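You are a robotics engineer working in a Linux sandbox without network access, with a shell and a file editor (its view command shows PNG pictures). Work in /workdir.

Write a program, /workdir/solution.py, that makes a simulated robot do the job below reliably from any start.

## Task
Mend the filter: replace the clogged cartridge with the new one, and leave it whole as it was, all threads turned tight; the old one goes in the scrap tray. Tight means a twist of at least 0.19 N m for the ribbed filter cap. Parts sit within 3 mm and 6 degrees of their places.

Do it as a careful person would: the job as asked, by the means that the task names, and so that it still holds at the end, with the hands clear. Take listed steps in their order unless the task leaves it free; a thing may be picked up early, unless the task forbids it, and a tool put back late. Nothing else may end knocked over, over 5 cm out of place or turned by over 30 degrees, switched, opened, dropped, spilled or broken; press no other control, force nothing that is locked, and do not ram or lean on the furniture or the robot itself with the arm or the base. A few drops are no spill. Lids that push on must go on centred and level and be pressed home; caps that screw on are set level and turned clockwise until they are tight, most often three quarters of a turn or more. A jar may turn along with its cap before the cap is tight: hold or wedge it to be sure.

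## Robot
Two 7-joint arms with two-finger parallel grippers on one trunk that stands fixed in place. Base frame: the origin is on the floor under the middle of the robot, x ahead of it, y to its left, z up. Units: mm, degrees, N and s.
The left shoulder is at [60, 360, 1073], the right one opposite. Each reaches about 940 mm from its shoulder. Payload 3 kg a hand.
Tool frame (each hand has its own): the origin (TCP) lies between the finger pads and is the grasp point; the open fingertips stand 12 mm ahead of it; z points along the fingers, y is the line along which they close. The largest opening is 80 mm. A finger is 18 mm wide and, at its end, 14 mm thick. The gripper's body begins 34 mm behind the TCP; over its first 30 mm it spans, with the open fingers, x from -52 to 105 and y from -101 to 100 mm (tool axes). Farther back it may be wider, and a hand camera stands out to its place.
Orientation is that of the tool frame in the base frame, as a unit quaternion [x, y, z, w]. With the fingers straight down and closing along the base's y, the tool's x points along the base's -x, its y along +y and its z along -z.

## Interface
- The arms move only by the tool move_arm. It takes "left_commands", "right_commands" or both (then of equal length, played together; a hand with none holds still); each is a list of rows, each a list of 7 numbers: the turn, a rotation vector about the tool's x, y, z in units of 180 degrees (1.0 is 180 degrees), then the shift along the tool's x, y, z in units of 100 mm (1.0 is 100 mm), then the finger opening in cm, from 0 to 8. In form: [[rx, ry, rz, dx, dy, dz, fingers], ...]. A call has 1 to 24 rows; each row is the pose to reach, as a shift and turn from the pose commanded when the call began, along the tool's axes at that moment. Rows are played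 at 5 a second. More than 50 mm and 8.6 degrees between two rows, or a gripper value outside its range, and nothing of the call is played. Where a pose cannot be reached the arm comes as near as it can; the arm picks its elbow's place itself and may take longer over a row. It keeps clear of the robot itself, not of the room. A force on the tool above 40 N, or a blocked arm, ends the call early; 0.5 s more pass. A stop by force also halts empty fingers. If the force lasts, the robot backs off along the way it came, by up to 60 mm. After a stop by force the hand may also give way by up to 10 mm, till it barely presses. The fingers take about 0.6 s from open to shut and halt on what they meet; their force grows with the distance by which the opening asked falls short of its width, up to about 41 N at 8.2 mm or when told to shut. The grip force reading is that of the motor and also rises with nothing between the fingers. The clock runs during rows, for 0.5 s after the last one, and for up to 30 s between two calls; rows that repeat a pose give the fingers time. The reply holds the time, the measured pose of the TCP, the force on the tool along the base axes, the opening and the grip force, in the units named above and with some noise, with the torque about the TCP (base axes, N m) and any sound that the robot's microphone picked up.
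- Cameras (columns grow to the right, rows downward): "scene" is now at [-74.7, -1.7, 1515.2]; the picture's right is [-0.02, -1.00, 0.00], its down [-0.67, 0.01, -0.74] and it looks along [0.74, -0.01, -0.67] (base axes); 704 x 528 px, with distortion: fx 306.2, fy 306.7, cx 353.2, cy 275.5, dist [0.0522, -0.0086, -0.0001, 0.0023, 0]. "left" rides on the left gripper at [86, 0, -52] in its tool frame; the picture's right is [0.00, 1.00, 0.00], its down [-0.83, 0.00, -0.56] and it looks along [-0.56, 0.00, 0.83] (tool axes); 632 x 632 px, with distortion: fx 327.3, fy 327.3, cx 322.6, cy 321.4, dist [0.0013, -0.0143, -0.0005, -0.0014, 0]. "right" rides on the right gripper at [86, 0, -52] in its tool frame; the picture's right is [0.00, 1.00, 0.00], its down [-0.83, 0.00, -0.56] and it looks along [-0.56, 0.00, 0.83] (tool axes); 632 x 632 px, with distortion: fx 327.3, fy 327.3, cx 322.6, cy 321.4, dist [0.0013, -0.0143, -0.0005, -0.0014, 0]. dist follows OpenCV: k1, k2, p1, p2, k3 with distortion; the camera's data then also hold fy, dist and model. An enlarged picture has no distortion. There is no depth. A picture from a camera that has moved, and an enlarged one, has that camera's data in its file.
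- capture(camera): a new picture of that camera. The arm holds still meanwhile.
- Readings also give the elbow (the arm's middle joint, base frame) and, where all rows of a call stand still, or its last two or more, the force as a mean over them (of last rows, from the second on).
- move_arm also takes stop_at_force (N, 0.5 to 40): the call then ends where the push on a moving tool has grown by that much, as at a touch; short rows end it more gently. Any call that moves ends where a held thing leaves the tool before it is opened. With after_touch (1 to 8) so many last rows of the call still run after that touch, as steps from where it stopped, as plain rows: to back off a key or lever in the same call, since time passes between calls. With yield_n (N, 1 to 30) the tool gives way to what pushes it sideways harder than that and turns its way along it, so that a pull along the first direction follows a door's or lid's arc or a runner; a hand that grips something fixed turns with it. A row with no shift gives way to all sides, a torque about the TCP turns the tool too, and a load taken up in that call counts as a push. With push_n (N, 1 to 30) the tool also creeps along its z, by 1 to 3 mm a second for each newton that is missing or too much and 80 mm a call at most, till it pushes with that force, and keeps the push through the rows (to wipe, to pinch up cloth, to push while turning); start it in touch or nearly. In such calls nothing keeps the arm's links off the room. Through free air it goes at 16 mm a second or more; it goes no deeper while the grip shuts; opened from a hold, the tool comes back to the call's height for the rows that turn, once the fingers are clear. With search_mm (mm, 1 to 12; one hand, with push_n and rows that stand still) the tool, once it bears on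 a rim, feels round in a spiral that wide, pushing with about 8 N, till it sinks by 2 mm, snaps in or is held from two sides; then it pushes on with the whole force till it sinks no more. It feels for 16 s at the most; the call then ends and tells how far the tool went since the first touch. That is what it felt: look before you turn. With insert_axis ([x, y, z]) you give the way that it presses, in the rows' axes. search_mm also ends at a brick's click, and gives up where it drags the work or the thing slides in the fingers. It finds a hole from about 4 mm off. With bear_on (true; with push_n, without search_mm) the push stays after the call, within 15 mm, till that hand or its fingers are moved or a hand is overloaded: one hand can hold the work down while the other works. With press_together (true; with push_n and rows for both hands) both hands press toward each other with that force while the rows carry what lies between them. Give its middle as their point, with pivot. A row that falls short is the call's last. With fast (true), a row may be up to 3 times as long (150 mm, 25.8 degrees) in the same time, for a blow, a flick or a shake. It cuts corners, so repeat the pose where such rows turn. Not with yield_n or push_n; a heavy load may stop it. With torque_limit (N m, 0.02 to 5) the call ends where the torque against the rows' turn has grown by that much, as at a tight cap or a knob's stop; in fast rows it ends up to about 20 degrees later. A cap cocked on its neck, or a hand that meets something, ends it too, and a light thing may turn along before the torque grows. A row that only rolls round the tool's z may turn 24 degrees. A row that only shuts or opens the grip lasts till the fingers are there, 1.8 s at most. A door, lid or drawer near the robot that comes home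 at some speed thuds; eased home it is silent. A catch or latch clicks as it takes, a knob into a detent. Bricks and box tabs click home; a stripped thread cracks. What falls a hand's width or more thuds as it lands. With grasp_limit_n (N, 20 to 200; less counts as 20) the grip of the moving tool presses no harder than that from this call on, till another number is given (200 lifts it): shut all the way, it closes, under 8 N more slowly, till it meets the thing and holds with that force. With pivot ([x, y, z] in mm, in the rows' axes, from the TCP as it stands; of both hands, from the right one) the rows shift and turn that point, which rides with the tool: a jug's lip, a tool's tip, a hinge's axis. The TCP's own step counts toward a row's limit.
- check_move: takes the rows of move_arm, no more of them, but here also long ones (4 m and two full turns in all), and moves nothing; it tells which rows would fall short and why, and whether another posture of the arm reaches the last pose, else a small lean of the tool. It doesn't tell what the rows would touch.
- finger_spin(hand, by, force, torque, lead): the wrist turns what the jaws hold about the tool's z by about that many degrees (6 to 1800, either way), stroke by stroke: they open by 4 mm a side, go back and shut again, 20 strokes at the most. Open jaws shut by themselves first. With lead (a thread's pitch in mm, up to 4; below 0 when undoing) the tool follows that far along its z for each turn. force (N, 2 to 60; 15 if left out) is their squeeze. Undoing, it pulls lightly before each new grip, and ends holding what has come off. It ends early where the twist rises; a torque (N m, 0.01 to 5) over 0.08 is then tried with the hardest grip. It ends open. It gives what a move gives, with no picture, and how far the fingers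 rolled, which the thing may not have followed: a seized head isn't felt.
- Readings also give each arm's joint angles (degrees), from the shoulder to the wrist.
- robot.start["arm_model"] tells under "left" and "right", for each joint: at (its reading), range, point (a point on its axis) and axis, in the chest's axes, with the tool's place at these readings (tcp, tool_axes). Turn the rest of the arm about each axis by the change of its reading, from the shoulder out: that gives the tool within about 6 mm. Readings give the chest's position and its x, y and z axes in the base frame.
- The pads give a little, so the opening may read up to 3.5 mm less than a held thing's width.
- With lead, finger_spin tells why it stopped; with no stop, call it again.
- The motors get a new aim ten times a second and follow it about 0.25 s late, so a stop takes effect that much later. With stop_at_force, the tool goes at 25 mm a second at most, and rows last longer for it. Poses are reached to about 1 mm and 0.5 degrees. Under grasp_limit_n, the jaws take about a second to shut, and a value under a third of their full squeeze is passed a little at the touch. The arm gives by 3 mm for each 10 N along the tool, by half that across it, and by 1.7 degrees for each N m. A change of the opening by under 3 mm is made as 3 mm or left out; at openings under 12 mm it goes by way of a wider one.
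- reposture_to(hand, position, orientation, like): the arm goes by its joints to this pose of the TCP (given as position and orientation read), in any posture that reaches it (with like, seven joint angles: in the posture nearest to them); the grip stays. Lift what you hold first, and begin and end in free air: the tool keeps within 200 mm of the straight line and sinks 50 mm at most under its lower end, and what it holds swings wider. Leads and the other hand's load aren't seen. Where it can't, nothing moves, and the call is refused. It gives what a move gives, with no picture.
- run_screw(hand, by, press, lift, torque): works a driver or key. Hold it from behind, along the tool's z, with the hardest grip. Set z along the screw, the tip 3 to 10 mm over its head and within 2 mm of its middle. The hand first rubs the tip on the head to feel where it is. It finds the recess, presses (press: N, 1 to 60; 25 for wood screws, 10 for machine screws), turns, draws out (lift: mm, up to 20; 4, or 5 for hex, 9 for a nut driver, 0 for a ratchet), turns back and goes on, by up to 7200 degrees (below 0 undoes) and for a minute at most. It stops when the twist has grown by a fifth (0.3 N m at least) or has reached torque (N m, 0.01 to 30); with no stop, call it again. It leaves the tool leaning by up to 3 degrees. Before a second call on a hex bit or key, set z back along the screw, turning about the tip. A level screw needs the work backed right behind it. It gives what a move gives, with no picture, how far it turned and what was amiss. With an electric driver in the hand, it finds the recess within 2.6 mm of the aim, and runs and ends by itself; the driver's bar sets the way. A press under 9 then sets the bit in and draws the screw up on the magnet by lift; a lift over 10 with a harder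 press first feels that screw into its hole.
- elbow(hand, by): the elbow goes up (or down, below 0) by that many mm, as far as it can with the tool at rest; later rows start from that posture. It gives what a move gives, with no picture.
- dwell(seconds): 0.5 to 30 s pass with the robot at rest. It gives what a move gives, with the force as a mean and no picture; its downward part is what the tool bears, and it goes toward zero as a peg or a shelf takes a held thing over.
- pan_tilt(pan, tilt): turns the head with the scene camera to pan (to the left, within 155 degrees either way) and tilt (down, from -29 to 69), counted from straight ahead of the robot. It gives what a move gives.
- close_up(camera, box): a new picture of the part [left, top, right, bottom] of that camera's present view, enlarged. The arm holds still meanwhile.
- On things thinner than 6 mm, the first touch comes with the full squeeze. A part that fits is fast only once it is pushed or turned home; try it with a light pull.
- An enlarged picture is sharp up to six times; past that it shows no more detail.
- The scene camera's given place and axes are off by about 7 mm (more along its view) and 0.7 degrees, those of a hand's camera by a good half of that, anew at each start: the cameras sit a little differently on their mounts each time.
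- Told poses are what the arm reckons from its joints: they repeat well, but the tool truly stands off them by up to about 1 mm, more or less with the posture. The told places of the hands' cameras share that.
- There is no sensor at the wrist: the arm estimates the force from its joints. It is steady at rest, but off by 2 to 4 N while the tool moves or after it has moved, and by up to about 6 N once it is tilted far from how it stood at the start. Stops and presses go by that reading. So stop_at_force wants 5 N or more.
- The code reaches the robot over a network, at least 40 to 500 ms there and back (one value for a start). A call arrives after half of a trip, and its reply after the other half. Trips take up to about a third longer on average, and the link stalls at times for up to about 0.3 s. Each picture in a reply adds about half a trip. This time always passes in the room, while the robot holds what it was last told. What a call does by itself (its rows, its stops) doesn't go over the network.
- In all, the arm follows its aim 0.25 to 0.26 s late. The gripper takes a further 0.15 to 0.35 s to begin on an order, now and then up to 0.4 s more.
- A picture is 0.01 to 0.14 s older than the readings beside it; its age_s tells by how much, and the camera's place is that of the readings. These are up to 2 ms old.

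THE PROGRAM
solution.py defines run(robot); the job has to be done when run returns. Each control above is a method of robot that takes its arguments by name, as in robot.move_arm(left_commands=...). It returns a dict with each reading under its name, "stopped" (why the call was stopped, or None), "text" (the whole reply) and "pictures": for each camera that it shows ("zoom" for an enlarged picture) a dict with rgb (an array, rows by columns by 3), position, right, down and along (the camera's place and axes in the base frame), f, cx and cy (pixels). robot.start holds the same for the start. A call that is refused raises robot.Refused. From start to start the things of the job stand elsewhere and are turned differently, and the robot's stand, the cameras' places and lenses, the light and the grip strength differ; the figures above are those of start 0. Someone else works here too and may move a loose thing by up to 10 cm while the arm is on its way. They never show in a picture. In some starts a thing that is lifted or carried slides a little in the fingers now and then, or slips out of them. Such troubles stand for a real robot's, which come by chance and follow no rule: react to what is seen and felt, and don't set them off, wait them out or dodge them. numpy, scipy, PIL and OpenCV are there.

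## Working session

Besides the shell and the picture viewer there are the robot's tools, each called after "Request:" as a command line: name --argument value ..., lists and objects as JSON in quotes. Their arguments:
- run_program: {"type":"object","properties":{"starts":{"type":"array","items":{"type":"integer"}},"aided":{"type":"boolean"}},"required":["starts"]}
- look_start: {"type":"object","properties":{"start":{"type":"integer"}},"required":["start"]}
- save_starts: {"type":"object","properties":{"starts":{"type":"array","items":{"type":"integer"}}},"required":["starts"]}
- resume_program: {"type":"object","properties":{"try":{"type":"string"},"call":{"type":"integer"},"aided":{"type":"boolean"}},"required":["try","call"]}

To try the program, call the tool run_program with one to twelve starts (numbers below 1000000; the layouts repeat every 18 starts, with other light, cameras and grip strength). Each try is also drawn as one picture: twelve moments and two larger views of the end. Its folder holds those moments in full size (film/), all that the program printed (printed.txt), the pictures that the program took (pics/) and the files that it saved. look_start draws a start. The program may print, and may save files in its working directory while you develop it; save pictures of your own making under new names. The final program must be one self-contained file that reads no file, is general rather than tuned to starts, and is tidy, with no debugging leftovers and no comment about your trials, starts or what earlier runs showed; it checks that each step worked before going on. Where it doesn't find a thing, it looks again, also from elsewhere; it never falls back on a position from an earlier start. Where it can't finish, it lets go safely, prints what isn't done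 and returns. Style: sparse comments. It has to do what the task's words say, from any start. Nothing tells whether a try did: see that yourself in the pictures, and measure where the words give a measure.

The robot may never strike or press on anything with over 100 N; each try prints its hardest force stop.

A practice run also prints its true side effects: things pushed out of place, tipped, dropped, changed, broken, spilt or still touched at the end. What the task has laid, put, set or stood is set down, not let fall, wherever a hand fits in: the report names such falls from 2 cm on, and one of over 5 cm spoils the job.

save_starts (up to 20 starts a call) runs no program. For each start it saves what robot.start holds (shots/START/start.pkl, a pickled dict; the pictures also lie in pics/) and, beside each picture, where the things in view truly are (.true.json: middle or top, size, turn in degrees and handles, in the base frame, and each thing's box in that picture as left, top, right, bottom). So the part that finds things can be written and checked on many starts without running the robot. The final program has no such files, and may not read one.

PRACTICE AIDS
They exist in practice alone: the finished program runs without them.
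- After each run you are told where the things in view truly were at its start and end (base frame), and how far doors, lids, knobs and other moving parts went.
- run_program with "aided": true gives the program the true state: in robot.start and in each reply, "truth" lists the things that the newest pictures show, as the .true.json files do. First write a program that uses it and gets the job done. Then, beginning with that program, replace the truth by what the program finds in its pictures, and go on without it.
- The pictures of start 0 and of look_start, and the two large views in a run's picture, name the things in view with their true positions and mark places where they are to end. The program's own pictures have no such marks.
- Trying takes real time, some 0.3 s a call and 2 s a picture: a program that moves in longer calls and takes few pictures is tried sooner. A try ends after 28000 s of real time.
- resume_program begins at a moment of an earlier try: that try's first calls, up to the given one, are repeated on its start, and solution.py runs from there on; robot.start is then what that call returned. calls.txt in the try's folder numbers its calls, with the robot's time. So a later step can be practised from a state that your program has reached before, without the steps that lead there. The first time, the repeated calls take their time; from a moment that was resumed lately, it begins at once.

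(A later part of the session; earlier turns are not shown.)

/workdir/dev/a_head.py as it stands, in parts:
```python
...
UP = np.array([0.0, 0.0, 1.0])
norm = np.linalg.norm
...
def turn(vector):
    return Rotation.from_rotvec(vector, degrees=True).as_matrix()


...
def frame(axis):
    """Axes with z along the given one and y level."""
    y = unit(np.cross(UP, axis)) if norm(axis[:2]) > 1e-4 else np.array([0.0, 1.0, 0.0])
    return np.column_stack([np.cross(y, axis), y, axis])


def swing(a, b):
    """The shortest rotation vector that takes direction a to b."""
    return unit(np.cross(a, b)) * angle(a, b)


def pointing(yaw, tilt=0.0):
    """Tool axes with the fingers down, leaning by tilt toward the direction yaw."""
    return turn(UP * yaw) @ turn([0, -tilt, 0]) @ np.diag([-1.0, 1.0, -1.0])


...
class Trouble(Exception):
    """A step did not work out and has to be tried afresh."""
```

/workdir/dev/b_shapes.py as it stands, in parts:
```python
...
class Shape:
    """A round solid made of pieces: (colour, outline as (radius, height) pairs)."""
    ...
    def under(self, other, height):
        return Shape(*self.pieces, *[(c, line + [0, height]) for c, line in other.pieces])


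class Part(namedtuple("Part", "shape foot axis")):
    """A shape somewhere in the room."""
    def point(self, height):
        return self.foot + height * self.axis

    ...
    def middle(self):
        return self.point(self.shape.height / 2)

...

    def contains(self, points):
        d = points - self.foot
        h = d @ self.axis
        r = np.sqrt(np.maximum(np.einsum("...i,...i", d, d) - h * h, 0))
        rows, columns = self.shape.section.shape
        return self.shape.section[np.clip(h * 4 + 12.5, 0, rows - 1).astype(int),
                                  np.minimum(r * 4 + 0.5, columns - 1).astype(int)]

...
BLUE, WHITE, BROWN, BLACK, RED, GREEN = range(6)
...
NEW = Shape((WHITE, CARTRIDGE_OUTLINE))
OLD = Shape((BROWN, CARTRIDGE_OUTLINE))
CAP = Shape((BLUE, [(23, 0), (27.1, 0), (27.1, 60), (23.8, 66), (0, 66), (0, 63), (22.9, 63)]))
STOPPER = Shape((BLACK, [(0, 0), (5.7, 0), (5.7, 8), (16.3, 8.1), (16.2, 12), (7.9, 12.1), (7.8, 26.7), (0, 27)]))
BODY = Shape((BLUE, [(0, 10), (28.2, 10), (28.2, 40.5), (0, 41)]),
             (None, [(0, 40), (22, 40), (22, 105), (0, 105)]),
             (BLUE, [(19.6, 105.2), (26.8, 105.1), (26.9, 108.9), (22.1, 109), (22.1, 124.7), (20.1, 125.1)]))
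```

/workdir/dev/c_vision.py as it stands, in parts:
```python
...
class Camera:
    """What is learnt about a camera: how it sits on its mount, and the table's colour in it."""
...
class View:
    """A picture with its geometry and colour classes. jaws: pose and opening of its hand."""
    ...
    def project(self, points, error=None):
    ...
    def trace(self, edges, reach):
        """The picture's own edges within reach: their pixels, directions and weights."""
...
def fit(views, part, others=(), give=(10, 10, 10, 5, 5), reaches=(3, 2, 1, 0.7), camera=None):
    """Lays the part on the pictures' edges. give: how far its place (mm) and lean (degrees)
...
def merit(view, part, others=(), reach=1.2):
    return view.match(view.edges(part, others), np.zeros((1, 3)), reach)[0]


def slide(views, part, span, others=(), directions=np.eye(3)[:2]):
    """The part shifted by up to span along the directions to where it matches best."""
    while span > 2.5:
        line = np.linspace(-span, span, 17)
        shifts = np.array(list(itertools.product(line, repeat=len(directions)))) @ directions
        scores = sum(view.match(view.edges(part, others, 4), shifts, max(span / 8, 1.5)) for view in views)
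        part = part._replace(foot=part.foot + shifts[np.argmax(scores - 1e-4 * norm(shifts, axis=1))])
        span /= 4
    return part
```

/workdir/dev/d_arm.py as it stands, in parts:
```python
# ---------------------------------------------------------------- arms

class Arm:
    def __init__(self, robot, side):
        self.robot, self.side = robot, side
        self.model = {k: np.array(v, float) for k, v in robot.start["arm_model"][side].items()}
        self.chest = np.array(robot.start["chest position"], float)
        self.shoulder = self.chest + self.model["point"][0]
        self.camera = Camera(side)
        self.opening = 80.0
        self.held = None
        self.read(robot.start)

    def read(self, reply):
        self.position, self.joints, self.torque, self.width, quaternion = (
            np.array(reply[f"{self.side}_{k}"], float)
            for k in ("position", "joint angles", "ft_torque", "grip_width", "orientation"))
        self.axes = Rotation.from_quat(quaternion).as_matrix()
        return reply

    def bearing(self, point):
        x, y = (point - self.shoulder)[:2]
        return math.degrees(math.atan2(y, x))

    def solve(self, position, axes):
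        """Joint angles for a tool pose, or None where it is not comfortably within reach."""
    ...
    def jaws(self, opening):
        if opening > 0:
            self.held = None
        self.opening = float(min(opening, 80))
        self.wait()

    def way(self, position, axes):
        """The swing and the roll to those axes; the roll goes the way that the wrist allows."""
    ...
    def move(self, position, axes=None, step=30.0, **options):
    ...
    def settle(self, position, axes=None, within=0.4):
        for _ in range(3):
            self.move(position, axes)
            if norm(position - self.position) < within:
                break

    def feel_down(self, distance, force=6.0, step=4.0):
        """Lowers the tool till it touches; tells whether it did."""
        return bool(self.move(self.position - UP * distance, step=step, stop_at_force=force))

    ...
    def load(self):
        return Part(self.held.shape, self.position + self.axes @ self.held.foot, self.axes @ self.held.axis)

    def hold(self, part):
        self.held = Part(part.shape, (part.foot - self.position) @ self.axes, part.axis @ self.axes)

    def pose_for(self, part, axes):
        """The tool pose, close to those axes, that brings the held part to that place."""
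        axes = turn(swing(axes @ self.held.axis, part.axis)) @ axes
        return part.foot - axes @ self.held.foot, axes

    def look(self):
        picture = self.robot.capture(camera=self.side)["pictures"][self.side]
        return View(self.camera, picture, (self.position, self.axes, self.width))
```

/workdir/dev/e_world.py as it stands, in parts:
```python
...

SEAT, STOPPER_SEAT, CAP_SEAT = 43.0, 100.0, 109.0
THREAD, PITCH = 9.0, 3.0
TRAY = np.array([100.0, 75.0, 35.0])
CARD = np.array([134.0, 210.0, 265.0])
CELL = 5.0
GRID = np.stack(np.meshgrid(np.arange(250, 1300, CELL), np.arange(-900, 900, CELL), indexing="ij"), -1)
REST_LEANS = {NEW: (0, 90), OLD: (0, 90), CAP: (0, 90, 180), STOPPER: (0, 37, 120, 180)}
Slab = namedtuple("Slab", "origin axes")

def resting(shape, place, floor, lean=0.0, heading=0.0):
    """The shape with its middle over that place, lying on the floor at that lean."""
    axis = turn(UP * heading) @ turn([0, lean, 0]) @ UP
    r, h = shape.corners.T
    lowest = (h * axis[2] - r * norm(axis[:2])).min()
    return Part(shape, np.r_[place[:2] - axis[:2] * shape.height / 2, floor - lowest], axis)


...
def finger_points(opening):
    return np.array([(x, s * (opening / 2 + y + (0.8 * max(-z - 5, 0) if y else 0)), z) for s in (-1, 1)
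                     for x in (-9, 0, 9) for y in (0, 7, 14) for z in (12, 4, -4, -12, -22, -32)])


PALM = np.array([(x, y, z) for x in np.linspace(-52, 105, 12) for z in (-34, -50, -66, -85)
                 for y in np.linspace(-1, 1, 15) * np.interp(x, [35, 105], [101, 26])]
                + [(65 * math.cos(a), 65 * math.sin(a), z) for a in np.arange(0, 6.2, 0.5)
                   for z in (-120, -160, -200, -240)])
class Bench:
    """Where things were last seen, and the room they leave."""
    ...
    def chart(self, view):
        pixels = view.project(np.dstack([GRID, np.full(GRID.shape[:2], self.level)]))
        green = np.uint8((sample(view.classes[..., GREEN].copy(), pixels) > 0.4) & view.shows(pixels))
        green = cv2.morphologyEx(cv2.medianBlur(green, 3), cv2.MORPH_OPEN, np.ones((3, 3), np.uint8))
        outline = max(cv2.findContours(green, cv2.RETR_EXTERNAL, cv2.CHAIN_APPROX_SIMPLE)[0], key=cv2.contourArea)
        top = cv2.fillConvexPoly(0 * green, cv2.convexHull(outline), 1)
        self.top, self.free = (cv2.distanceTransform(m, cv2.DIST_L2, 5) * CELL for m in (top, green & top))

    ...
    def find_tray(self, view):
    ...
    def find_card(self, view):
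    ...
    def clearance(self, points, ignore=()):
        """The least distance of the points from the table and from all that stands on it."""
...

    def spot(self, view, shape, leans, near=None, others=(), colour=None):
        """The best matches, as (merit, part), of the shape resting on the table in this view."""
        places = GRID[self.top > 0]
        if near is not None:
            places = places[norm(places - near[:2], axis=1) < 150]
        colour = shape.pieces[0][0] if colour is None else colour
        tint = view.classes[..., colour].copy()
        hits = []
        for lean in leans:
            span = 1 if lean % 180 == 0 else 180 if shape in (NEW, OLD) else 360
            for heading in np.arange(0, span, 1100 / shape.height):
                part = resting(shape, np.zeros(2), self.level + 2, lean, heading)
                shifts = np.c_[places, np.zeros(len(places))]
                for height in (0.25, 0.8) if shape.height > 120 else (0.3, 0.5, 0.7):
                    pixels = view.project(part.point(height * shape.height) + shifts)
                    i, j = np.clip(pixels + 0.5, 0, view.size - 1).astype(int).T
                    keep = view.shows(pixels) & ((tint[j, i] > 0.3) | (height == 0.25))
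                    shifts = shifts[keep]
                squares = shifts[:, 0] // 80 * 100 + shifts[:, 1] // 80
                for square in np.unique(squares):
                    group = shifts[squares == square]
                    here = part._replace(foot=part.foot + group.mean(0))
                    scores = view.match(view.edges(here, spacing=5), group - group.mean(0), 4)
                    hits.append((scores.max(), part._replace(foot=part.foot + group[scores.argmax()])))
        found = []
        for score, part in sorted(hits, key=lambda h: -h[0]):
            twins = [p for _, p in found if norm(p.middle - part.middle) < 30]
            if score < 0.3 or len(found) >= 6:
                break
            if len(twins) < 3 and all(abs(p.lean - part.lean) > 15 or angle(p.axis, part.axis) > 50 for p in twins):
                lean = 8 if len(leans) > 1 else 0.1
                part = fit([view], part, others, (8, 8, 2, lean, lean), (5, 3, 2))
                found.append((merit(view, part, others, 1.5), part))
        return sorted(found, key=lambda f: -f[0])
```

View /tmp/m.png

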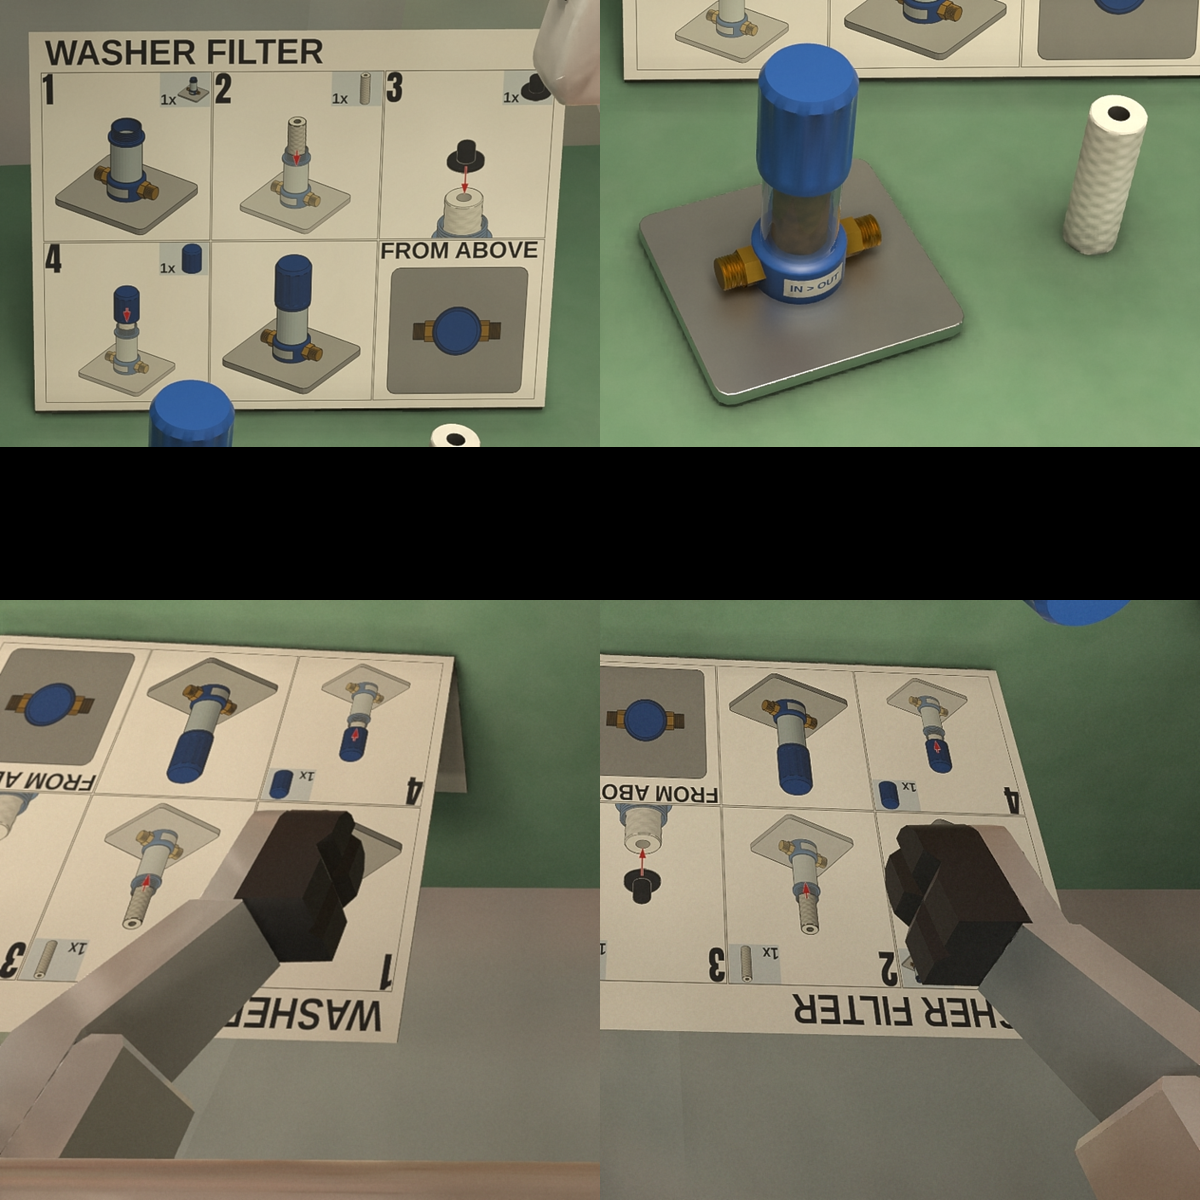

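```bash
cd /workdir && python3 - <<'E'
import pickle,numpy as np
from scipy.spatial.transform import Rotation as R
for i in range(0,36):
    d=pickle.load(open(f'shots/{i}/start.pkl','rb'))
    print(i,d['left_position'],d['left_orientation'],d['right_position'],d['right_orientation'],d['head pan, tilt'])
print(d.keys()); print(d['arm_model']['left']['range'])
E
head -40 runs/010_start13/calls.txt; cat runs/010_start13/pics/004_zoom.json; nproc
```

```text
0 [673.1, 144.8, 1113.8] [0.0, 1.0, 0.0, 0.0] [433.2, -304.9, 1071.0] [0.0, 1.0, 0.001, 0.0] [-1.1, 42.4]
1 [536.4, 127.5, 1125.8] [0.0, 1.0, 0.0, 0.0] [508.6, -346.5, 1139.3] [0.0, 1.0, 0.0, 0.0] [-3.6, 43.8]
2 [631.2, 292.6, 1064.0] [0.0, 1.0, 0.0, 0.0] [495.5, -228.8, 1097.9] [0.0, 1.0, 0.0, 0.0] [0.3, 42.7]
3 [658.7, 190.1, 1127.1] [0.0, 1.0, 0.0, 0.0] [574.9, -290.8, 1143.5] [-0.001, 1.0, 0.0, 0.0] [-1.9, 41.8]
4 [569.8, 232.1, 1115.2] [0.0, 1.0, 0.0, 0.0] [493.7, -187.5, 1056.8] [0.0, 1.0, 0.0, 0.0] [11.5, 42.6]
5 [643.8, 200.5, 1151.4] [0.001, 1.0, 0.0, 0.001] [512.4, -348.6, 1075.3] [0.0, 1.0, 0.0, 0.0] [3.9, 48.1]
6 [564.8, 150.4, 1068.9] [0.0, 1.0, 0.0, 0.0] [531.8, -225.8, 1104.3] [0.0, 1.0, 0.0, 0.0] [-2.3, 42.0]
7 [578.6, 248.8, 1083.6] [0.0, 1.0, 0.0, 0.0] [449.9, -252.2, 1137.2] [0.0, 1.0, 0.0, 0.0] [0.1, 47.4]
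8 [505.4, 262.7, 1155.0] [-0.001, 1.0, 0.0, 0.0] [647.0, -262.4, 1147.2] [0.0, 1.0, 0.0, 0.0] [-1.0, 44.9]
9 [634.6, 274.1, 1091.7] [0.0, 1.0, 0.0, 0.0] [605.0, -305.7, 1091.7] [0.0, 1.0, 0.0, -0.001] [7.5, 42.2]
10 [469.6, 227.6, 1117.8] [-0.001, 1.0, 0.0, -0.001] [602.2, -174.5, 1110.2] [0.0, 1.0, 0.0, 0.0] [9.5, 41.7]
11 [582.5, 273.0, 1138.5] [-0.001, 1.0, 0.0, -0.001] [604.8, -299.6, 1104.0] [0.0, 1.0, 0.0, 0.0] [2.1, 42.5]
12 [568.8, 105.4, 1061.4] [0.0, 1.0, 0.0, 0.0] [465.0, -398.1, 1102.8] [0.0, 1.0, 0.0, 0.0] [-8.2, 45.1]
13 [533.0, 250.0, 1085.1] [0.0, 1.0, 0.0, 0.0] [600.7, -195.9, 1136.0] [-0.001, 1.0, 0.0, 0.0] [9.6, 44.9]
14 [556.5, 329.6, 1087.8] [0.0, 1.0, 0.0, 0.0] [547.2, -132.7, 1090.1] [-0.001, 1.0, -0.001, -0.001] [7.2, 43.8]
15 [618.1, 155.9, 1072.0] [0.0, 1.0, 0.0, 0.0] [481.8, -294.8, 1059.1] [0.0, 1.0, 0.0, 0.0] [5.7, 48.3]
16 [569.1, 209.0, 1117.6] [0.0, 1.0, 0.001, -0.001] [492.8, -268.8, 1132.4] [0.0, 1.0, 0.0, 0.0] [3.8, 42.6]
17 [561.0, 276.8, 1095.3] [0.0, 1.0, 0.0, 0.0] [564.1, -218.9, 1075.7] [0.0, 1.0, 0.0, 0.0] [10.5, 43.1]
18 [631.4, 114.6, 1154.3] [0.0, 1.0, 0.0, 0.0] [546.7, -370.1, 1163.7] [0.0, 1.0, 0.0, 0.0] [3.2, 43.2]
19 [607.9, 184.9, 1123.1] [-0.001, 1.0, 0.0, 0.001] [587.2, -313.6, 1141.7] [0.0, 1.0, 0.0, 0.0] [6.3, 55.7]
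20 [636.1, 231.4, 1119.2] [0.0, 1.0, 0.0, 0.0] [639.4, -226.1, 1101.7] [0.0, 1.0, 0.0, 0.0] [4.6, 43.7]
21 [486.3, 173.2, 1132.0] [0.0, 1.0, 0.0, 0.0] [476.5, -301.9, 1156.5] [0.0, 1.0, 0.0, 0.0] [4.0, 43.0]
22 [522.1, 271.6, 1096.3] [0.0, 1.0, 0.0, 0.0] [550.4, -165.3, 1091.2] [0.0, 1.0, 0.0, 0.0] [14.4, 45.3]
23 [589.4, 132.8, 1081.3] [-0.001, 1.0, 0.0, 0.0] [537.1, -396.8, 1124.9] [-0.001, 1.0, 0.0, -0.001] [5.1, 47.9]
24 [520.0, 175.2, 1100.9] [0.0, 1.0, 0.0, -0.001] [579.7, -311.4, 1063.4] [0.0, 1.0, 0.0, 0.0] [-2.4, 41.9]
25 [515.3, 162.1, 1144.6] [0.0, 1.0, 0.0, 0.0] [594.1, -236.4, 1145.3] [0.0, 1.0, 0.0, 0.0] [0.1, 48.0]
26 [622.8, 296.8, 1067.7] [0.0, 1.0, 0.0, 0.0] [567.0, -306.8, 1147.0] [0.0, 1.0, 0.0, 0.0] [5.9, 45.4]
27 [552.2, 174.3, 1124.9] [-0.001, 1.0, 0.0, 0.0] [561.0, -257.9, 1056.5] [-0.001, 1.0, 0.0, 0.0] [7.7, 42.0]
28 [533.9, 268.4, 1087.0] [0.001, 1.0, 0.0, 0.0] [611.5, -264.7, 1071.5] [-0.001, 1.0, 0.0, 0.0] [14.5, 34.3]
29 [547.2, 252.2, 1109.4] [0.0, 1.0, 0.0, 0.0] [468.2, -269.6, 1108.9] [0.0, 1.0, 0.0, 0.0] [-1.3, 43.0]
30 [572.2, 106.2, 1085.9] [0.0, 1.0, 0.0, 0.0] [503.5, -344.4, 1119.7] [0.0, 1.0, 0.0, 0.0] [-6.7, 44.2]
31 [608.8, 245.6, 1089.3] [0.0, 1.0, 0.0, -0.001] [630.9, -260.8, 1086.7] [0.0, 1.0, 0.0, 0.0] [3.3, 44.8]
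32 [462.8, 238.1, 1082.0] [0.0, 1.0, 0.0, 0.0] [504.4, -203.4, 1155.7] [-0.001, 1.0, 0.0, -0.001] [11.6, 44.9]
33 [584.5, 183.8, 1067.9] [0.0, 1.0, 0.0, 0.0] [503.8, -300.4, 1134.2] [-0.001, 1.0, 0.0, 0.0] [4.9, 47.4]
34 [504.4, 158.8, 1140.2] [0.001, 1.0, 0.0, 0.0] [532.1, -258.0, 1161.0] [0.0, 1.0, 0.0, 0.0] [-3.2, 42.8]
35 [624.7, 313.3, 1059.9] [-0.001, 1.0, 0.0, -0.001] [582.3, -225.0, 1082.6] [0.0, 1.0, 0.0, 0.0] [4.0, 41.9]
dict_keys(['stopped', 'text', 'clock', 'left_position', 'left_orientation', 'left_wrist_force', 'left_ft_torque', 'left_grip_width', 'left_grip_force', 'left_joint angles', 'left_elbow', 'right_position', 'right_orientation', 'right_wrist_force', 'right_ft_torque', 'right_grip_width', 'right_grip_force', 'right_joint angles', 'right_elbow', 'chest position', 'chest axes', 'head pan, tilt', 'pictures', 'arm_model'])
[[-164.0, 164.0], [-99.0, 99.0], [-164.0, 164.0], [6.0, 174.0], [-164.0, 164.0], [-33.0, 179.0], [-209.0, 119.0]]
1 1.8 s move_arm
2 3.9 s move_arm
3 4.0 s capture
4 4.1 s close_up
5 7.5 s move_arm
6 9.4 s move_arm
7 9.5 s capture
8 9.6 s close_up
9 13.0 s move_arm
10 13.1 s capture
11 13.2 s close_up
12 16.4 s move_arm
13 16.5 s capture
14 16.6 s close_up
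15 20.6 s move_arm
16 20.7 s capture
17 20.8 s close_up
18 22.8 s move_arm
19 22.9 s capture
20 23.0 s close_up
21 25.4 s move_arm
22 27.0 s move_arm
23 29.0 s move_arm
24 31.2 s move_arm
25 32.8 s move_arm
26 34.7 s move_arm
27 35.7 s move_arm
28 37.6 s move_arm
29 39.7 s move_arm
30 41.3 s move_arm
31 43.3 s move_arm
32 44.3 s move_arm
33 46.1 s move_arm
34 48.3 s move_arm
35 49.5 s move_arm
36 51.4 s move_arm
37 52.5 s move_arm
38 54.5 s move_arm
39 56.7 s move_arm
40 58.3 s move_arm
{"position": [-78.1, 14.7, 1511.3], "right": [0.1675, -0.9859, 0.0], "down": [-0.6963, -0.1183, -0.708], "along": [0.698, 0.1186, -0.7063], "f": 884.2, "cx": 283.2, "cy": 380.9, "age_s": 0.037}2
```

```bash
cd /workdir && python3 - <<'E'
import re
p='dev/b_shapes.py'; s=open(p).read()
s=s.replace('''BODY = Shape((BLUE, [(0, 10), (28.2, 10), (28.2, 40.5), (0, 41)]),
             (None, [(0, 40), (22, 40), (22, 105), (0, 105)]),''','''BODY = Shape((BLUE, [(0, 10), (28.2, 10), (28.2, 40.5), (0, 41)]),
             (None, [(0, 0), (22, 0), (22, 105), (0, 105)]),''')
s=s.replace('''    def contains(self, points):''','''    def shifted(self, shift):
        return self._replace(foot=self.foot + shift)

    def carrying(self, shape, height):
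        return Part(shape, self.point(height), self.axis)

    def surface(self):
        """A few points all over the outside."""
        a = np.arange(0, 6.2, np.pi / 6)
        ring = np.column_stack([np.cos(a), np.sin(a)]) @ frame(self.axis).T[:2] * self.shape.radius
        return np.vstack([self.point(h) + ring for h in np.linspace(0, self.shape.height, 4)])

    def contains(self, points):''')
s=s.rstrip('\n')+'''
SEAT, STOPPER_SEAT, CAP_SEAT = 43.0, 100.0, 109.0
THREAD, PITCH = 9.0, 3.0
CLOSED = BODY.under(CAP, CAP_SEAT)
NAMES = {NEW: "new cartridge", OLD: "old cartridge", CAP: "cap", STOPPER: "stopper", BODY: "filter"}


'''
open(p,'w').write(s)
p='dev/e_world.py'; s=open(p).read()
s=s.replace('''SEAT, STOPPER_SEAT, CAP_SEAT = 43.0, 100.0, 109.0
THREAD, PITCH = 9.0, 3.0
''','')
s=s.replace("REST_LEANS = {NEW: (0, 90), OLD: (0, 90), CAP: (0, 90, 180), STOPPER: (0, 37, 120, 180)}","REST_LEANS = {NEW: (0, 90), OLD: (0, 90), CAP: (0, 90, 180), STOPPER: (37, 120, 180), BODY: (0,), CLOSED: (0,)}")
s=s.replace('''    def spot(self, view, shape, leans, near=None, others=(), colour=None):
        """The best matches, as (merit, part), of the shape resting on the table in this view."""
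        places = GRID[self.top > 0]
        if near is not None:
            places = places[norm(places - near[:2], axis=1) < 150]
        colour = shape.pieces[0][0] if colour is None else colour
        tint = view.classes[..., colour].copy()
''','''    def others(self, *shapes):
        return [part for shape, part in self.parts.items() if shape not in shapes]

    def free_places(self, near):
        """Places on the bare table, well away from its edge, the nearest first."""
        places, room = GRID[::6, ::6], np.minimum(self.top[::6, ::6] - 30, self.free[::6, ::6] + 15)
        cost = norm(places - near[:2], axis=-1) - 2 * np.minimum(room, 110)
        return places[room > 60][np.argsort(cost[room > 60])]

    def spot(self, view, shape, near=None, leans=None):
        """The best matches, as (merit, part), of the shape resting on the table in this view."""
        places = GRID[self.top > 0]
        if near is not None:
            places = places[norm(places - near[:2], axis=1) < 150]
        leans = leans or REST_LEANS[shape]
        others = () if shape in (BODY, CLOSED) else self.others(shape)
        tint = view.classes[..., shape.pieces[0][0]].copy()
''')
s=s.replace("part = resting(shape, np.zeros(2), self.level + 2, lean, heading)","part = resting(shape, np.zeros(2), self.level, lean, heading)")
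s=s.replace("here = part._replace(foot=part.foot + group.mean(0))","here = part.shifted(group.mean(0))").replace("part._replace(foot=part.foot + group[scores.argmax()])","part.shifted(group[scores.argmax()])")
s=s.replace('''                lean = 8 if len(leans) > 1 else 0.1
                part = fit([view], part, others, (8, 8, 2, lean, lean), (5, 3, 2))
''','''                lean = 8 if part.lean % 180 > 1 else 0.1
                part = fit([view], part, others, (8, 8, 2, lean, lean), (5, 3, 2))
''')
s=s.rstrip('\n')+'\n\n\n'
open(p,'w').write(s)
p='dev/c_vision.py'; s=open(p).read()
s=s.replace("part = part._replace(foot=part.foot + shifts[np.argmax(scores - 1e-4 * norm(shifts, axis=1))])","part = part.shifted(shifts[np.argmax(scores - 1e-4 * norm(shifts, axis=1))])")
s=s.rstrip('\n')+'\n\n\n'
open(p,'w').write(s)
p='dev/d_arm.py'; s=open(p).read()
s=s.replace('''    def pose_for(self, part, axes):
        """The tool pose, close to those axes, that brings the held part to that place."""
        axes = turn(swing(axes @ self.held.axis, part.axis)) @ axes
        return part.foot - axes @ self.held.foot, axes

''','')
s=s.replace('''# ---------------------------------------------------------------- arms

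''','''# ---------------------------------------------------------------- arms

def pose_for(grip, part, axes):
    """The tool pose, close to those axes, that has the part where grip has it in the tool's axes."""
    axes = turn(swing(axes @ grip.axis, part.axis)) @ axes
    return part.foot - axes @ grip.foot, axes


''')
s=s.replace('''        self.held = None
        self.read(robot.start)''','''        self.held = self.held_width = None
        self.read(robot.start)''')
open(p,'w').write(s)
E
cat > dev/f_hands.py <<'E'
# ---------------------------------------------------------------- finding and handling

SEEN = 0.5
WIDTHS = {CAP: 53.5, NEW: 33.3, OLD: 33.3, STOPPER: 15.0}
# Views of a thing: extra tilt of the hand, its roll, and its distance.
TWO_SIDES = ((0, 0, 70), (0, -80, 55))
ALL_ROUND = ((0, 0, 70), (0, 55, 45), (0, -105, 45), (28, 0, 40), (52, 0, 35))
Plan = namedtuple("Plan", "arm grip axes goal goal_axes")


def grip_on(shape, slant):
    """The shape in the tool's axes, gripped with the fingers at that slant to its axis."""
    tips = 12 * math.cos(math.radians(slant)) + 9 * abs(math.sin(math.radians(slant)))
    axis = UP @ pointing(0, slant)
    return Part(shape, -{CAP: 48, STOPPER: 13.5 + tips}.get(shape, 85 + tips) * axis, axis)


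def opening_for(shape):
    return min(WIDTHS[shape] + 24, 80)


class Worker:
    """Finds, takes and sets down parts with either arm."""

    def __init__(self, robot):
        self.robot = robot
        self.right, self.left = self.arms = Arm(robot, "right"), Arm(robot, "left")
        self.head = Camera("scene")
        self.bench = Bench()
        self.last_seen = {}

    def note(self, part):
        self.bench.parts[part.shape] = self.last_seen[part.shape] = part
        return part

    def travel(self, arm, position, axes):
        """Goes to a pose, over whatever stands in the way."""
        lean, roll = arm.way(position, axes)
        hull = np.vstack([PALM, finger_points(arm.width)] + ([arm.held.surface()] if arm.held else []))
        t = np.linspace(0, 1, 16)[:, None]
        hulls = hull @ (arm.axes @ turn(lean * t) @ turn(UP * roll * t)).transpose(0, 2, 1)
        far = norm((position - arm.position)[:2]) > 80
        for height in np.arange(min(position[2], arm.position[2]), 1200, 10):
            start, end = (np.r_[p[:2], max(p[2], height)] for p in (arm.position, position))
            swept = hulls + (start + t * (end - start))[:, None]
            # Long ways also pass over the height of a cartridge, wherever it may stand by now.
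            if self.bench.clearance(swept).min() > (20 if far else 6) and (
                    not far or swept[..., 2].min() > self.bench.level + 125):
                break
        if start[2] > arm.position[2] + 1:
            arm.move(start)
        arm.move(end, axes)
        if end[2] > position[2] + 1:
            arm.move(position, axes)

    def rest(self, arm):
        position = np.array([400, math.copysign(350, arm.shoulder[1]), 1120])
        if norm(arm.position - position) > 20:
            self.travel(arm, position, pointing(0))

    def use(self, arm):
        self.rest(self.left if arm is self.right else self.right)

    def overview(self):
        for arm in self.arms:
            self.rest(arm)
        return View(self.head, self.robot.capture(camera="scene")["pictures"]["scene"])

    def vantage(self, arm, part, tilt=0, roll=0, distance=70):
        """A pose from which the arm's camera sees the part, if there is one."""
        top = part.middle + UP * abs(part.axis[2]) * part.shape.height / 2
        hull = np.vstack([PALM, finger_points(80)])
        for extra, rise in itertools.product((0, 10, 20, 30, 45), (0, 40, 90)):
            axes = pointing(arm.bearing(top), min(tilt + extra, 65)) @ turn(UP * roll)
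            position = top - axes[:, 2] * distance + UP * rise
            if (position[2] > self.bench.level + 140 and self.bench.clearance(position + hull @ axes.T) > 10
                    and arm.solve(position, axes) is not None):
                return position, axes

    def view_of(self, arm, part, *stance):
        pose = self.vantage(arm, part, *stance)
        if pose:
            self.use(arm)
            self.travel(arm, *pose)
            return arm.look()

    def nearest_arm(self, part):
        return min(self.arms, key=lambda arm: norm(part.middle - arm.shoulder))

    def study(self, arm, guess, others=(), stances=TWO_SIDES, loose=True):
        """Measures a part near the guess from several sides. Returns it with the views, or None."""
        for _ in range(3):
            first = self.view_of(arm, guess, *stances[0])
            if first is None:
                return None
            lean = 0.01 if guess.shape in (BODY, CLOSED) else 2 if guess.lean < 15 else 8
            part = fit([first], slide([first], guess, 32, others), others, (4, 4, 1, lean, lean))
            if merit(first, part, others, 2) < SEEN and loose:
                hits = self.bench.spot(first, guess.shape, guess.middle)
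                part = hits[0][1] if hits else part
            log("first", part, merit(first, part, others, 2), first)
            if merit(first, part, others, 2) < SEEN - 0.1:
                return None
            if norm(part.middle - guess.middle) < 40:
                break
            guess = part
        views = [first] + [self.view_of(arm, part, *stance) for stance in stances[1:]]
        views = [view for view in views if view]
        lean = 0.01 if part.shape in (BODY, CLOSED) else 2 if part.lean < 15 else 8
        if stances is ALL_ROUND:
            part = fit(views, part, others, (10, 10, 10, lean, lean), (6, 5, 4, 3, 2, 1, 0.7), arm.camera)
        else:
            part = fit(views, part, others, (5, 5, 3, lean, lean), (5, 3, 2, 1, 0.7))
        log("study", part, [merit(view, part, others) for view in views], *views)
        return (part, views) if min(merit(view, part, others) for view in views) > SEEN - 0.1 else None

    def sightings(self, shape):
        """Places where the shape may be: as the head sees the table, then as the hands do."""
        whole = self.overview()
        table = whole.project(np.c_[GRID[self.bench.top > 0], np.full((self.bench.top > 0).sum(), self.bench.level)])
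        (left, top), (right, bottom) = np.clip([table.min(0) - (10, 40), table.max(0) + 10], 0, whole.size - 1)
        hits = []
        for x in np.linspace(left, right - (right - left) * 0.4, 3):
            box = [int(n) for n in (x, top, x + (right - left) * 0.4, bottom)]
            zoom = self.robot.close_up(camera="scene", box=box)["pictures"]["zoom"]
            hits += self.bench.spot(View(self.head, zoom), shape)
        tried = []
        for score, part in sorted(hits, key=lambda hit: -hit[0]):
            if score > 0.4 and len(tried) < 3 and all(norm(part.middle - p) > 40 for p in tried):
                tried.append(part.middle)
                yield part
        for x, y in itertools.product((600, 850), (-450, -150, 150, 400)):
            mark = resting(CAP, np.array([x, y]), self.bench.level + 40)
            view = self.view_of(self.nearest_arm(mark), mark, 0, 0, 130)
            yield from (part for score, part in (self.bench.spot(view, shape)[:1] if view else ()) if score > SEEN)

    def find(self, shape, arm=None):
        """Finds a part that lies loose on the table, beginning where it was last seen."""
        self.bench.parts.pop(shape, None)
        known = [self.last_seen[shape]] if shape in self.last_seen else []
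        for guess in itertools.chain(known, self.sightings(shape)):
            self.bench.parts[shape] = guess
            found = self.study(arm or self.nearest_arm(guess), guess, self.bench.others(shape))
            if found:
                return self.note(found[0])
            del self.bench.parts[shape]
        raise Trouble(f"the {NAMES[shape]} is nowhere to be seen")

    def fitting_axes(self, arm, grip, part, ignore, margin=5, lift=60):
        """Tool axes with which the arm can hold the part at that place, and above it."""
        hull = np.vstack([PALM, finger_points(opening_for(part.shape))])
        easy = pointing(arm.bearing(part.middle) + 10, 10)
        options = [pose_for(grip, part, turn(part.axis * spin) @ pose_for(grip, part, easy)[1])
                   for spin in range(-180, 180, 15)]
        for position, axes in sorted(options, key=lambda pose: -np.trace(pose[1].T @ easy)):
            if (axes[2, 2] < 0.1 and self.bench.clearance(position + hull @ axes.T, ignore) > margin
                    and all(arm.solve(position + UP * up, axes) is not None for up in (lift, 0))):
                return axes

    def plan(self, part, goals, ignore, arms=None):
        """An arm and a grip that take the part from where it is to one of the goals."""
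        arms = arms or sorted(self.arms, key=lambda arm: norm(part.middle - arm.shoulder))
        slants = (0, 10, 20, 30, 40, 55, 70, -55, -70, 90, -90, 125, -125)
        for margin, slant, arm in itertools.product((15, 5), slants, arms):
            grip = grip_on(part.shape, slant)
            axes = self.fitting_axes(arm, grip, part, ignore, margin, 100)
            for goal in goals if axes is not None else ():
                goal_axes = self.fitting_axes(arm, grip, goal, ignore, margin, 100)
                if goal_axes is not None:
                    return Plan(arm, grip, axes, goal, goal_axes)

    def still_there(self, view, part, others):
        seen = fit([view], part, others, (2, 2, 0.3, 0.5, 0.5), (2, 1, 0.7))
        log("there", seen, [merit(view, seen, others), *(seen.foot - part.foot)], view)
        if merit(view, seen, others) < SEEN - 0.1 or norm(seen.middle - part.middle) > 3:
            raise Trouble(f"the {NAMES[part.shape]} has moved")
        return seen

    def close_on(self, arm, shape):
        arm.jaws(0)
        log("closed", None, arm.width)
        if abs(arm.width - WIDTHS[shape]) > 3.5:
            raise Trouble(f"the fingers missed the {NAMES[shape]}")

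    def reach_for(self, arm, grip, part, axes):
        """Brings the open fingers round the part."""
        position, axes = pose_for(grip, part, axes)
        self.use(arm)
        arm.opening = opening_for(part.shape)
        self.travel(arm, position + UP * 45, axes)
        self.still_there(arm.look(), part, self.bench.others(part.shape))
        if arm.move(position, axes, step=5, stop_at_force=9) and norm(arm.position - position) > 5:
            raise Trouble(f"something is in the way of the {NAMES[part.shape]}")

    def lift(self, arm, part, height):
        arm.hold(self.bench.parts.pop(part.shape))
        arm.held_width = arm.width
        if arm.move(arm.position + UP * 12, step=4, stop_at_force=12):
            raise Trouble(f"the {NAMES[part.shape]} is stuck")
        arm.move(arm.position + UP * (height - 12), step=15)

    def pick(self, plan, part, height=40):
        self.reach_for(plan.arm, plan.grip, part, plan.axes)
        self.close_on(plan.arm, part.shape)
        self.lift(plan.arm, part, height)

    def review(self, arm):
        """Looks how the held part sits in the fingers now."""
        view, others = arm.look(), self.bench.others()
        load = fit([view], arm.load, others, (1, 1, 1, 2, 2), (2, 1, 0.7))
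        loose = fit([view], slide([view], arm.load, 12, others, arm.axes.T[::2]), others, (3, 3, 3, 10, 10),
                    (5, 3, 2, 1, 0.7))
        log("held", load, [merit(view, load, others), *(load.foot - arm.load.foot)], view)
        log("loose", loose, [merit(view, loose, others), *(loose.foot - arm.load.foot)])
        if merit(view, loose, others) > merit(view, load, others) + 0.05:
            load = loose
        if merit(view, load, others) < SEEN - 0.15:
            raise Trouble(f"the {NAMES[load.shape]} sits badly in the fingers")
        arm.hold(load)
        return view

    def line_up(self, arm, goal, axes, height, base=None):
        """Holds the load at that height over the goal, which goes with the base that it is to stand in."""
        self.travel(arm, *pose_for(arm.held, goal.shifted(UP * height), axes))
        for _ in range(3):
            view = self.review(arm)
            if base:
                seen = self.still_there(view, base, self.bench.others(base.shape) + [arm.load])
                goal = goal.shifted(seen.point(base.shape.height) - base.point(base.shape.height))
                base = seen
            position, axes = pose_for(arm.held, goal.shifted(UP * height), axes)
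            off = norm(position - arm.position)
            arm.settle(position, axes)
            if off < 2:
                break
        return goal

    def lower(self, arm, goal):
        """Lowers the load till it touches. Returns by how much it then stands above the goal."""
        above = (arm.load.foot - goal.foot)[2]
        touched = above > 12 and arm.feel_down(above - 6, 7, 5)
        if not touched:
            arm.feel_down((arm.load.foot - goal.foot)[2] + 8, 6, 1.5)
        log("lowered", arm.load, (arm.load.foot - goal.foot))
        return (arm.load.foot - goal.foot)[2]

    def release(self, arm):
        part = self.note(arm.load)
        arm.jaws(opening_for(part.shape))
        arm.move(arm.position + UP * 50, step=15)
        return part

    def set_down(self, arm, goal, axes):
        self.line_up(arm, goal, axes, 25)
        if abs(self.lower(arm, goal)) > 6:
            raise Trouble(f"the {NAMES[goal.shape]} did not come down as expected")
        return self.release(arm)

    def parking(self, shape, near, lean=0):
        """Free places on the table for the shape."""
        parts = (resting(shape, place, self.bench.level, lean) for place in self.bench.free_places(near))
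        return list(itertools.islice((p for p in parts if self.bench.clearance(
            p.surface() + UP * 60, (shape,)) > 55), 25))


E
cat > dev/g_job.py <<'E'
# ---------------------------------------------------------------- the job

STROKE = 150.0
WRIST_RANGE = -120.0, 30.0
FIRM_TWIST = 0.4


class Job(Worker):
    def __init__(self, robot):
        super().__init__(robot)
        self.capped = True

    @property
    def body(self):
        return self.bench.parts[BODY]

    def survey(self):
        """Finds the things, and learns on the filter how the cameras sit."""
        bench = self.bench
        view = self.overview()
        bench.chart(view)
        bench.find_card(view)
        for score, guess in bench.spot(view, CLOSED)[:2]:
            self.note(guess._replace(shape=BODY))
            self.note(guess.carrying(CAP, CAP_SEAT))
            for score, part in bench.spot(view, NEW, leans=(0,))[:1]:
                self.note(part)
            found = self.study(self.left, guess, stances=ALL_ROUND)
            found = found and self.study(self.right, found[0], stances=ALL_ROUND)
            if found:
                break
        else:
            raise Trouble("the filter is nowhere to be seen")
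        closed = found[0]
        bench.level = closed.foot[2]
        self.note(closed._replace(shape=BODY))
        self.note(closed.carrying(CAP, CAP_SEAT))
        log("cameras", None, [*self.left.camera.error, *self.right.camera.error])

    def inspect(self, arm):
        """Measures the filter afresh. Returns the views."""
        guess = self.body._replace(shape=CLOSED if self.capped else BODY)
        inside = [p for p in self.bench.others(BODY) if norm((p.middle - guess.foot)[:2]) < 15]
        found = self.study(arm, guess, () if self.capped else inside)
        if not found:
            raise Trouble("the filter is not where it was")
        for part in inside + [self.body]:
            self.note(part.shifted(found[0].foot - guess.foot))
        return found[1]

    def seated(self, views, base, shape, height):
        """The shape as the views show it in its place on the base, or None."""
        others = self.bench.others(shape)
        guess = base.carrying(shape, height)
        part = fit(views, slide(views, guess, 10, others, UP[None]), others, (2, 2, 2, 2, 2))
        log("seated", part, [*[merit(view, part, others) for view in views], *(part.foot - guess.foot), part.lean])
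        if min(merit(view, part, others) for view in views) > SEEN - 0.1:
            return self.note(part)

    def regrip(self, arm, position, wrist):
        """Opens, turns the wrist to that angle and grips the cap again."""
        arm.jaws(opening_for(CAP))
        arm.roll(wrist - arm.joints[6], rate=22)
        arm.settle(position, turn(swing(arm.axes[:, 2], -UP)) @ arm.axes)
        self.close_on(arm, CAP)

    def over_cap(self, arm, cap):
        grip = grip_on(CAP, 0)
        self.reach_for(arm, grip, cap, pointing(arm.bearing(cap.foot)))
        return cap.point(-grip.foot @ grip.axis)

    def take_cap_off(self):
        arm = self.right
        views = self.inspect(arm)
        cap = self.seated(views, self.body, CAP, CAP_SEAT)._replace(axis=UP)
        position = self.over_cap(arm, cap)
        rise = 0
        for stroke in range(14):
            self.regrip(arm, position + UP * min(rise, THREAD), WRIST_RANGE[1])
            if stroke == 0:
                log("bias", None, arm.twist())
                for _ in range(6):
                    arm.roll(-3, 0, 3)
                    log("breakaway", None, arm.twist())
            arm.roll(-STROKE, -PITCH * STROKE / 360)
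            rise += PITCH * STROKE / 360
            if rise > THREAD + 0.5:
                before = arm.position
                arm.move(before + UP * 3.5, step=2)
                log("pull", None, arm.position - before)
                if (arm.position - before)[2] > 2.4:
                    break
                arm.move(before)
        else:
            raise Trouble("the cap does not come off")
        cap = self.note(cap.shifted(arm.position - position))
        self.lift(arm, cap, 70)
        self.capped = False
        self.note(self.body.carrying(OLD, SEAT))
        self.note(self.body.carrying(STOPPER, SEAT + STOPPER_SEAT))
        for goal in self.parking(CAP, self.body.foot + [0, -120, 0]):
            axes = self.fitting_axes(arm, arm.held, goal, (), 20)
            if axes is not None:
                self.set_down(arm, goal, axes)
                return
        raise Trouble("there is no room for the cap")

    def scrap_old(self):
        arm, bench = self.left, self.bench
        if not bench.find_tray(self.overview()):
            raise Trouble("the tray is nowhere to be seen")
        views = self.inspect(arm)
        old = self.seated(views, self.body, OLD, SEAT)
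        stopper = self.seated(views, old, STOPPER, STOPPER_SEAT)
        goal = resting(OLD, bench.tray.origin, bench.level + 4)
        plan = self.plan(old, [goal], (OLD, STOPPER, BODY), [arm])
        self.reach_for(arm, plan.grip, old, plan.axes)
        self.close_on(arm, OLD)
        del bench.parts[STOPPER]
        self.lift(arm, old, 100)
        old = self.set_down(arm, goal, plan.goal_axes)
        self.note(old.carrying(STOPPER, STOPPER_SEAT))

    def insert_new(self):
        arm = self.right
        self.inspect(arm)
        new = self.find(NEW)
        goal = self.body.carrying(NEW, SEAT)
        plan = self.plan(new, [goal], (NEW, BODY))
        self.pick(plan, new)
        goal = self.line_up(plan.arm, goal, plan.goal_axes, 94, self.body)
        if self.lower(plan.arm, goal) > 3:
            raise Trouble("the new cartridge does not go home")
        self.release(plan.arm)

    def insert_stopper(self):
        arm = self.left
        new = self.seated(self.inspect(arm), self.body, NEW, SEAT)
        old, views = self.study(arm, self.bench.parts[OLD], [self.bench.parts[STOPPER]])
        stopper = self.seated(views, self.note(old), STOPPER, STOPPER_SEAT)
        goal = new.carrying(STOPPER, STOPPER_SEAT)
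        plan = self.plan(stopper, [goal], (STOPPER,), [arm])
        self.pick(plan, stopper)
        goal = self.line_up(arm, goal, plan.goal_axes, 16, new)
        if self.lower(arm, goal) > 3:
            raise Trouble("the stopper does not go home")
        self.release(arm)

    def put_cap_on(self):
        arm = self.right
        views = self.inspect(arm)
        new = self.seated(views, self.body, NEW, SEAT)
        self.seated(views, new, STOPPER, STOPPER_SEAT)
        cap = self.find(CAP)
        goal = self.body.carrying(CAP, CAP_SEAT + THREAD)
        plan = self.plan(cap, [goal], (CAP, BODY, NEW, STOPPER))
        self.pick(plan, cap)
        goal = self.line_up(plan.arm, goal, plan.goal_axes, 64, self.body)
        if self.lower(plan.arm, goal) > 3:
            raise Trouble("the cap does not go onto the neck")
        self.release(plan.arm)

    def tighten(self):
        arm = self.right
        cap = self.seated(self.inspect(arm), self.body, CAP, CAP_SEAT + THREAD / 2)
        self.capped = True
        gap = (cap.foot - self.body.foot)[2] - CAP_SEAT
        position = self.over_cap(arm, cap._replace(axis=UP)) - UP * gap
        lead = PITCH * STROKE / 360
        for stroke in range(14):
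            self.regrip(arm, position + UP * max(gap, 0), WRIST_RANGE[0])
            arm.move(arm.position - UP)
            log("stroke", None, [gap, arm.twist()])
            if gap > 2.6:
                stopped = arm.roll(STROKE, lead, 15, torque_limit=0.4)
            else:
                stopped = any(arm.roll(STROKE / 3, lead / 3, 3, torque_limit=0.3) for _ in range(3))
            gap -= lead
            log("stroke end", None, [arm.joints[6], arm.twist(), bool(stopped)])
            if stopped:
                for _ in range(8):
                    twist = arm.twist()
                    log("twist", None, twist)
                    if twist > FIRM_TWIST:
                        break
                    arm.roll(2)
                else:
                    continue
                break
        arm.jaws(80)
        log("open twist", None, arm.twist())
        arm.move(arm.position + UP * 50, step=15)
        self.seated(self.inspect(arm), self.body, CAP, CAP_SEAT)


def run(robot):
    job = Job(robot)
    for step in (job.survey, job.take_cap_off, job.scrap_old, job.insert_new, job.insert_stopper, job.put_cap_on,
                 job.tighten):
        print("==", step.__name__)
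        step()
    job.overview()
E
cat > dev/z_dev.py <<'E'


# ---- development wrapper
import pickle, time, traceback
np.set_printoptions(precision=2, suppress=True, linewidth=200)
TRUE_NAMES = {NEW: 'cartridge', OLD: 'clogged cartridge', CAP: 'ribbed filter cap', STOPPER: 'cartridge stopper', BODY: 'washer filter body', CLOSED: 'washer filter body'}
DEV = dict(truth={}, n=0, clock=0, calls=[], views=[], hook=None)
class Spy:
    def __init__(s, robot):
        s._r = robot; s.start = robot.start; s.Refused = robot.Refused; s._see('start', {}, robot.start); DEV['n'] = 0
    def _see(s, name, kw, r):
        DEV['n'] += 1; DEV['clock'] = r.get('clock', DEV['clock'])
        for t in r.get('truth', []):
            if 'centre' in t: DEV['truth'][t['name']] = (DEV['n'], t)
        c = dict(r)
        if 'pictures' in c: c['pictures'] = {k: {a: b for a, b in p.items() if a != 'rgb'} for k, p in c['pictures'].items()}
        DEV['calls'].append((name, kw, c))
        if r.get('stopped'): print('      stop:', r['stopped'][:110])
        ex = {k: v for k, v in r.items() if not k.startswith(('left_', 'right_', 'chest', 'head', 'text', 'truth', 'pictures', 'clock', 'stopped', 'arm_model'))}
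        if ex: print('      extra', DEV['n'], ex)
    def __getattr__(s, name):
        def call(**kw):
            r = getattr(s._r, name)(**kw); s._see(name, kw, r); return r
        return call
_View_init = View.__init__
def _init(self, camera, picture, jaws=None):
    _View_init(self, camera, picture, jaws); self.n = DEV['n']
View.__init__ = _init
def log(tag, part, values=None, *views):
    s = '%3d %5.0fs %-8s' % (DEV['n'], DEV['clock'], tag)
    if part is not None:
        s += ' %s %s lean %.1f' % (NAMES.get(part.shape, 'closed'), part.middle.round(1), part.lean)
        n, t = DEV['truth'].get(TRUE_NAMES[part.shape], (0, None))
        if t:
            m = part.point(62.5) if part.shape in (BODY, CLOSED) else part.middle
            s += ' err %s tilt %s%s' % ((m - t['centre']).round(1), t['tilt'], '' if n == DEV['n'] else ' (@%d)' % n)
        for v in views:
            DEV['views'].append((tag, v.n, v.camera.name, v.camera.error.copy(), v.jaws, NAMES.get(part.shape, 'closed'), part.foot, part.axis))
    print(s, '' if values is None else np.array(values, float))
_run = run
def run(robot):
    t = time.process_time()
    try:
        _run(Spy(robot))
    except Exception:
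        print(traceback.format_exc())
    print('cpu', time.process_time() - t, 'clock', DEV['clock'])
    pickle.dump(dict(calls=DEV['calls'], views=DEV['views']), open('rec.pkl', 'wb'))
E
cat > dev/build.sh <<'E'
#!/bin/sh
# build.sh [dev|final]
cd /workdir/dev
if [ "$1" = final ]; then
  cat a_head.py b_shapes.py c_vision.py d_arm.py e_world.py f_hands.py g_job.py | python3 strip.py > ../solution.py
else
  cat a_head.py b_shapes.py c_vision.py d_arm.py e_world.py f_hands.py g_job.py z_dev.py $2 > ../solution.py
fi
python3 -m py_compile ../solution.py && wc -l ../solution.py
E
chmod +x dev/build.sh; dev/build.sh dev
```

```text
1172 ../solution.py
```

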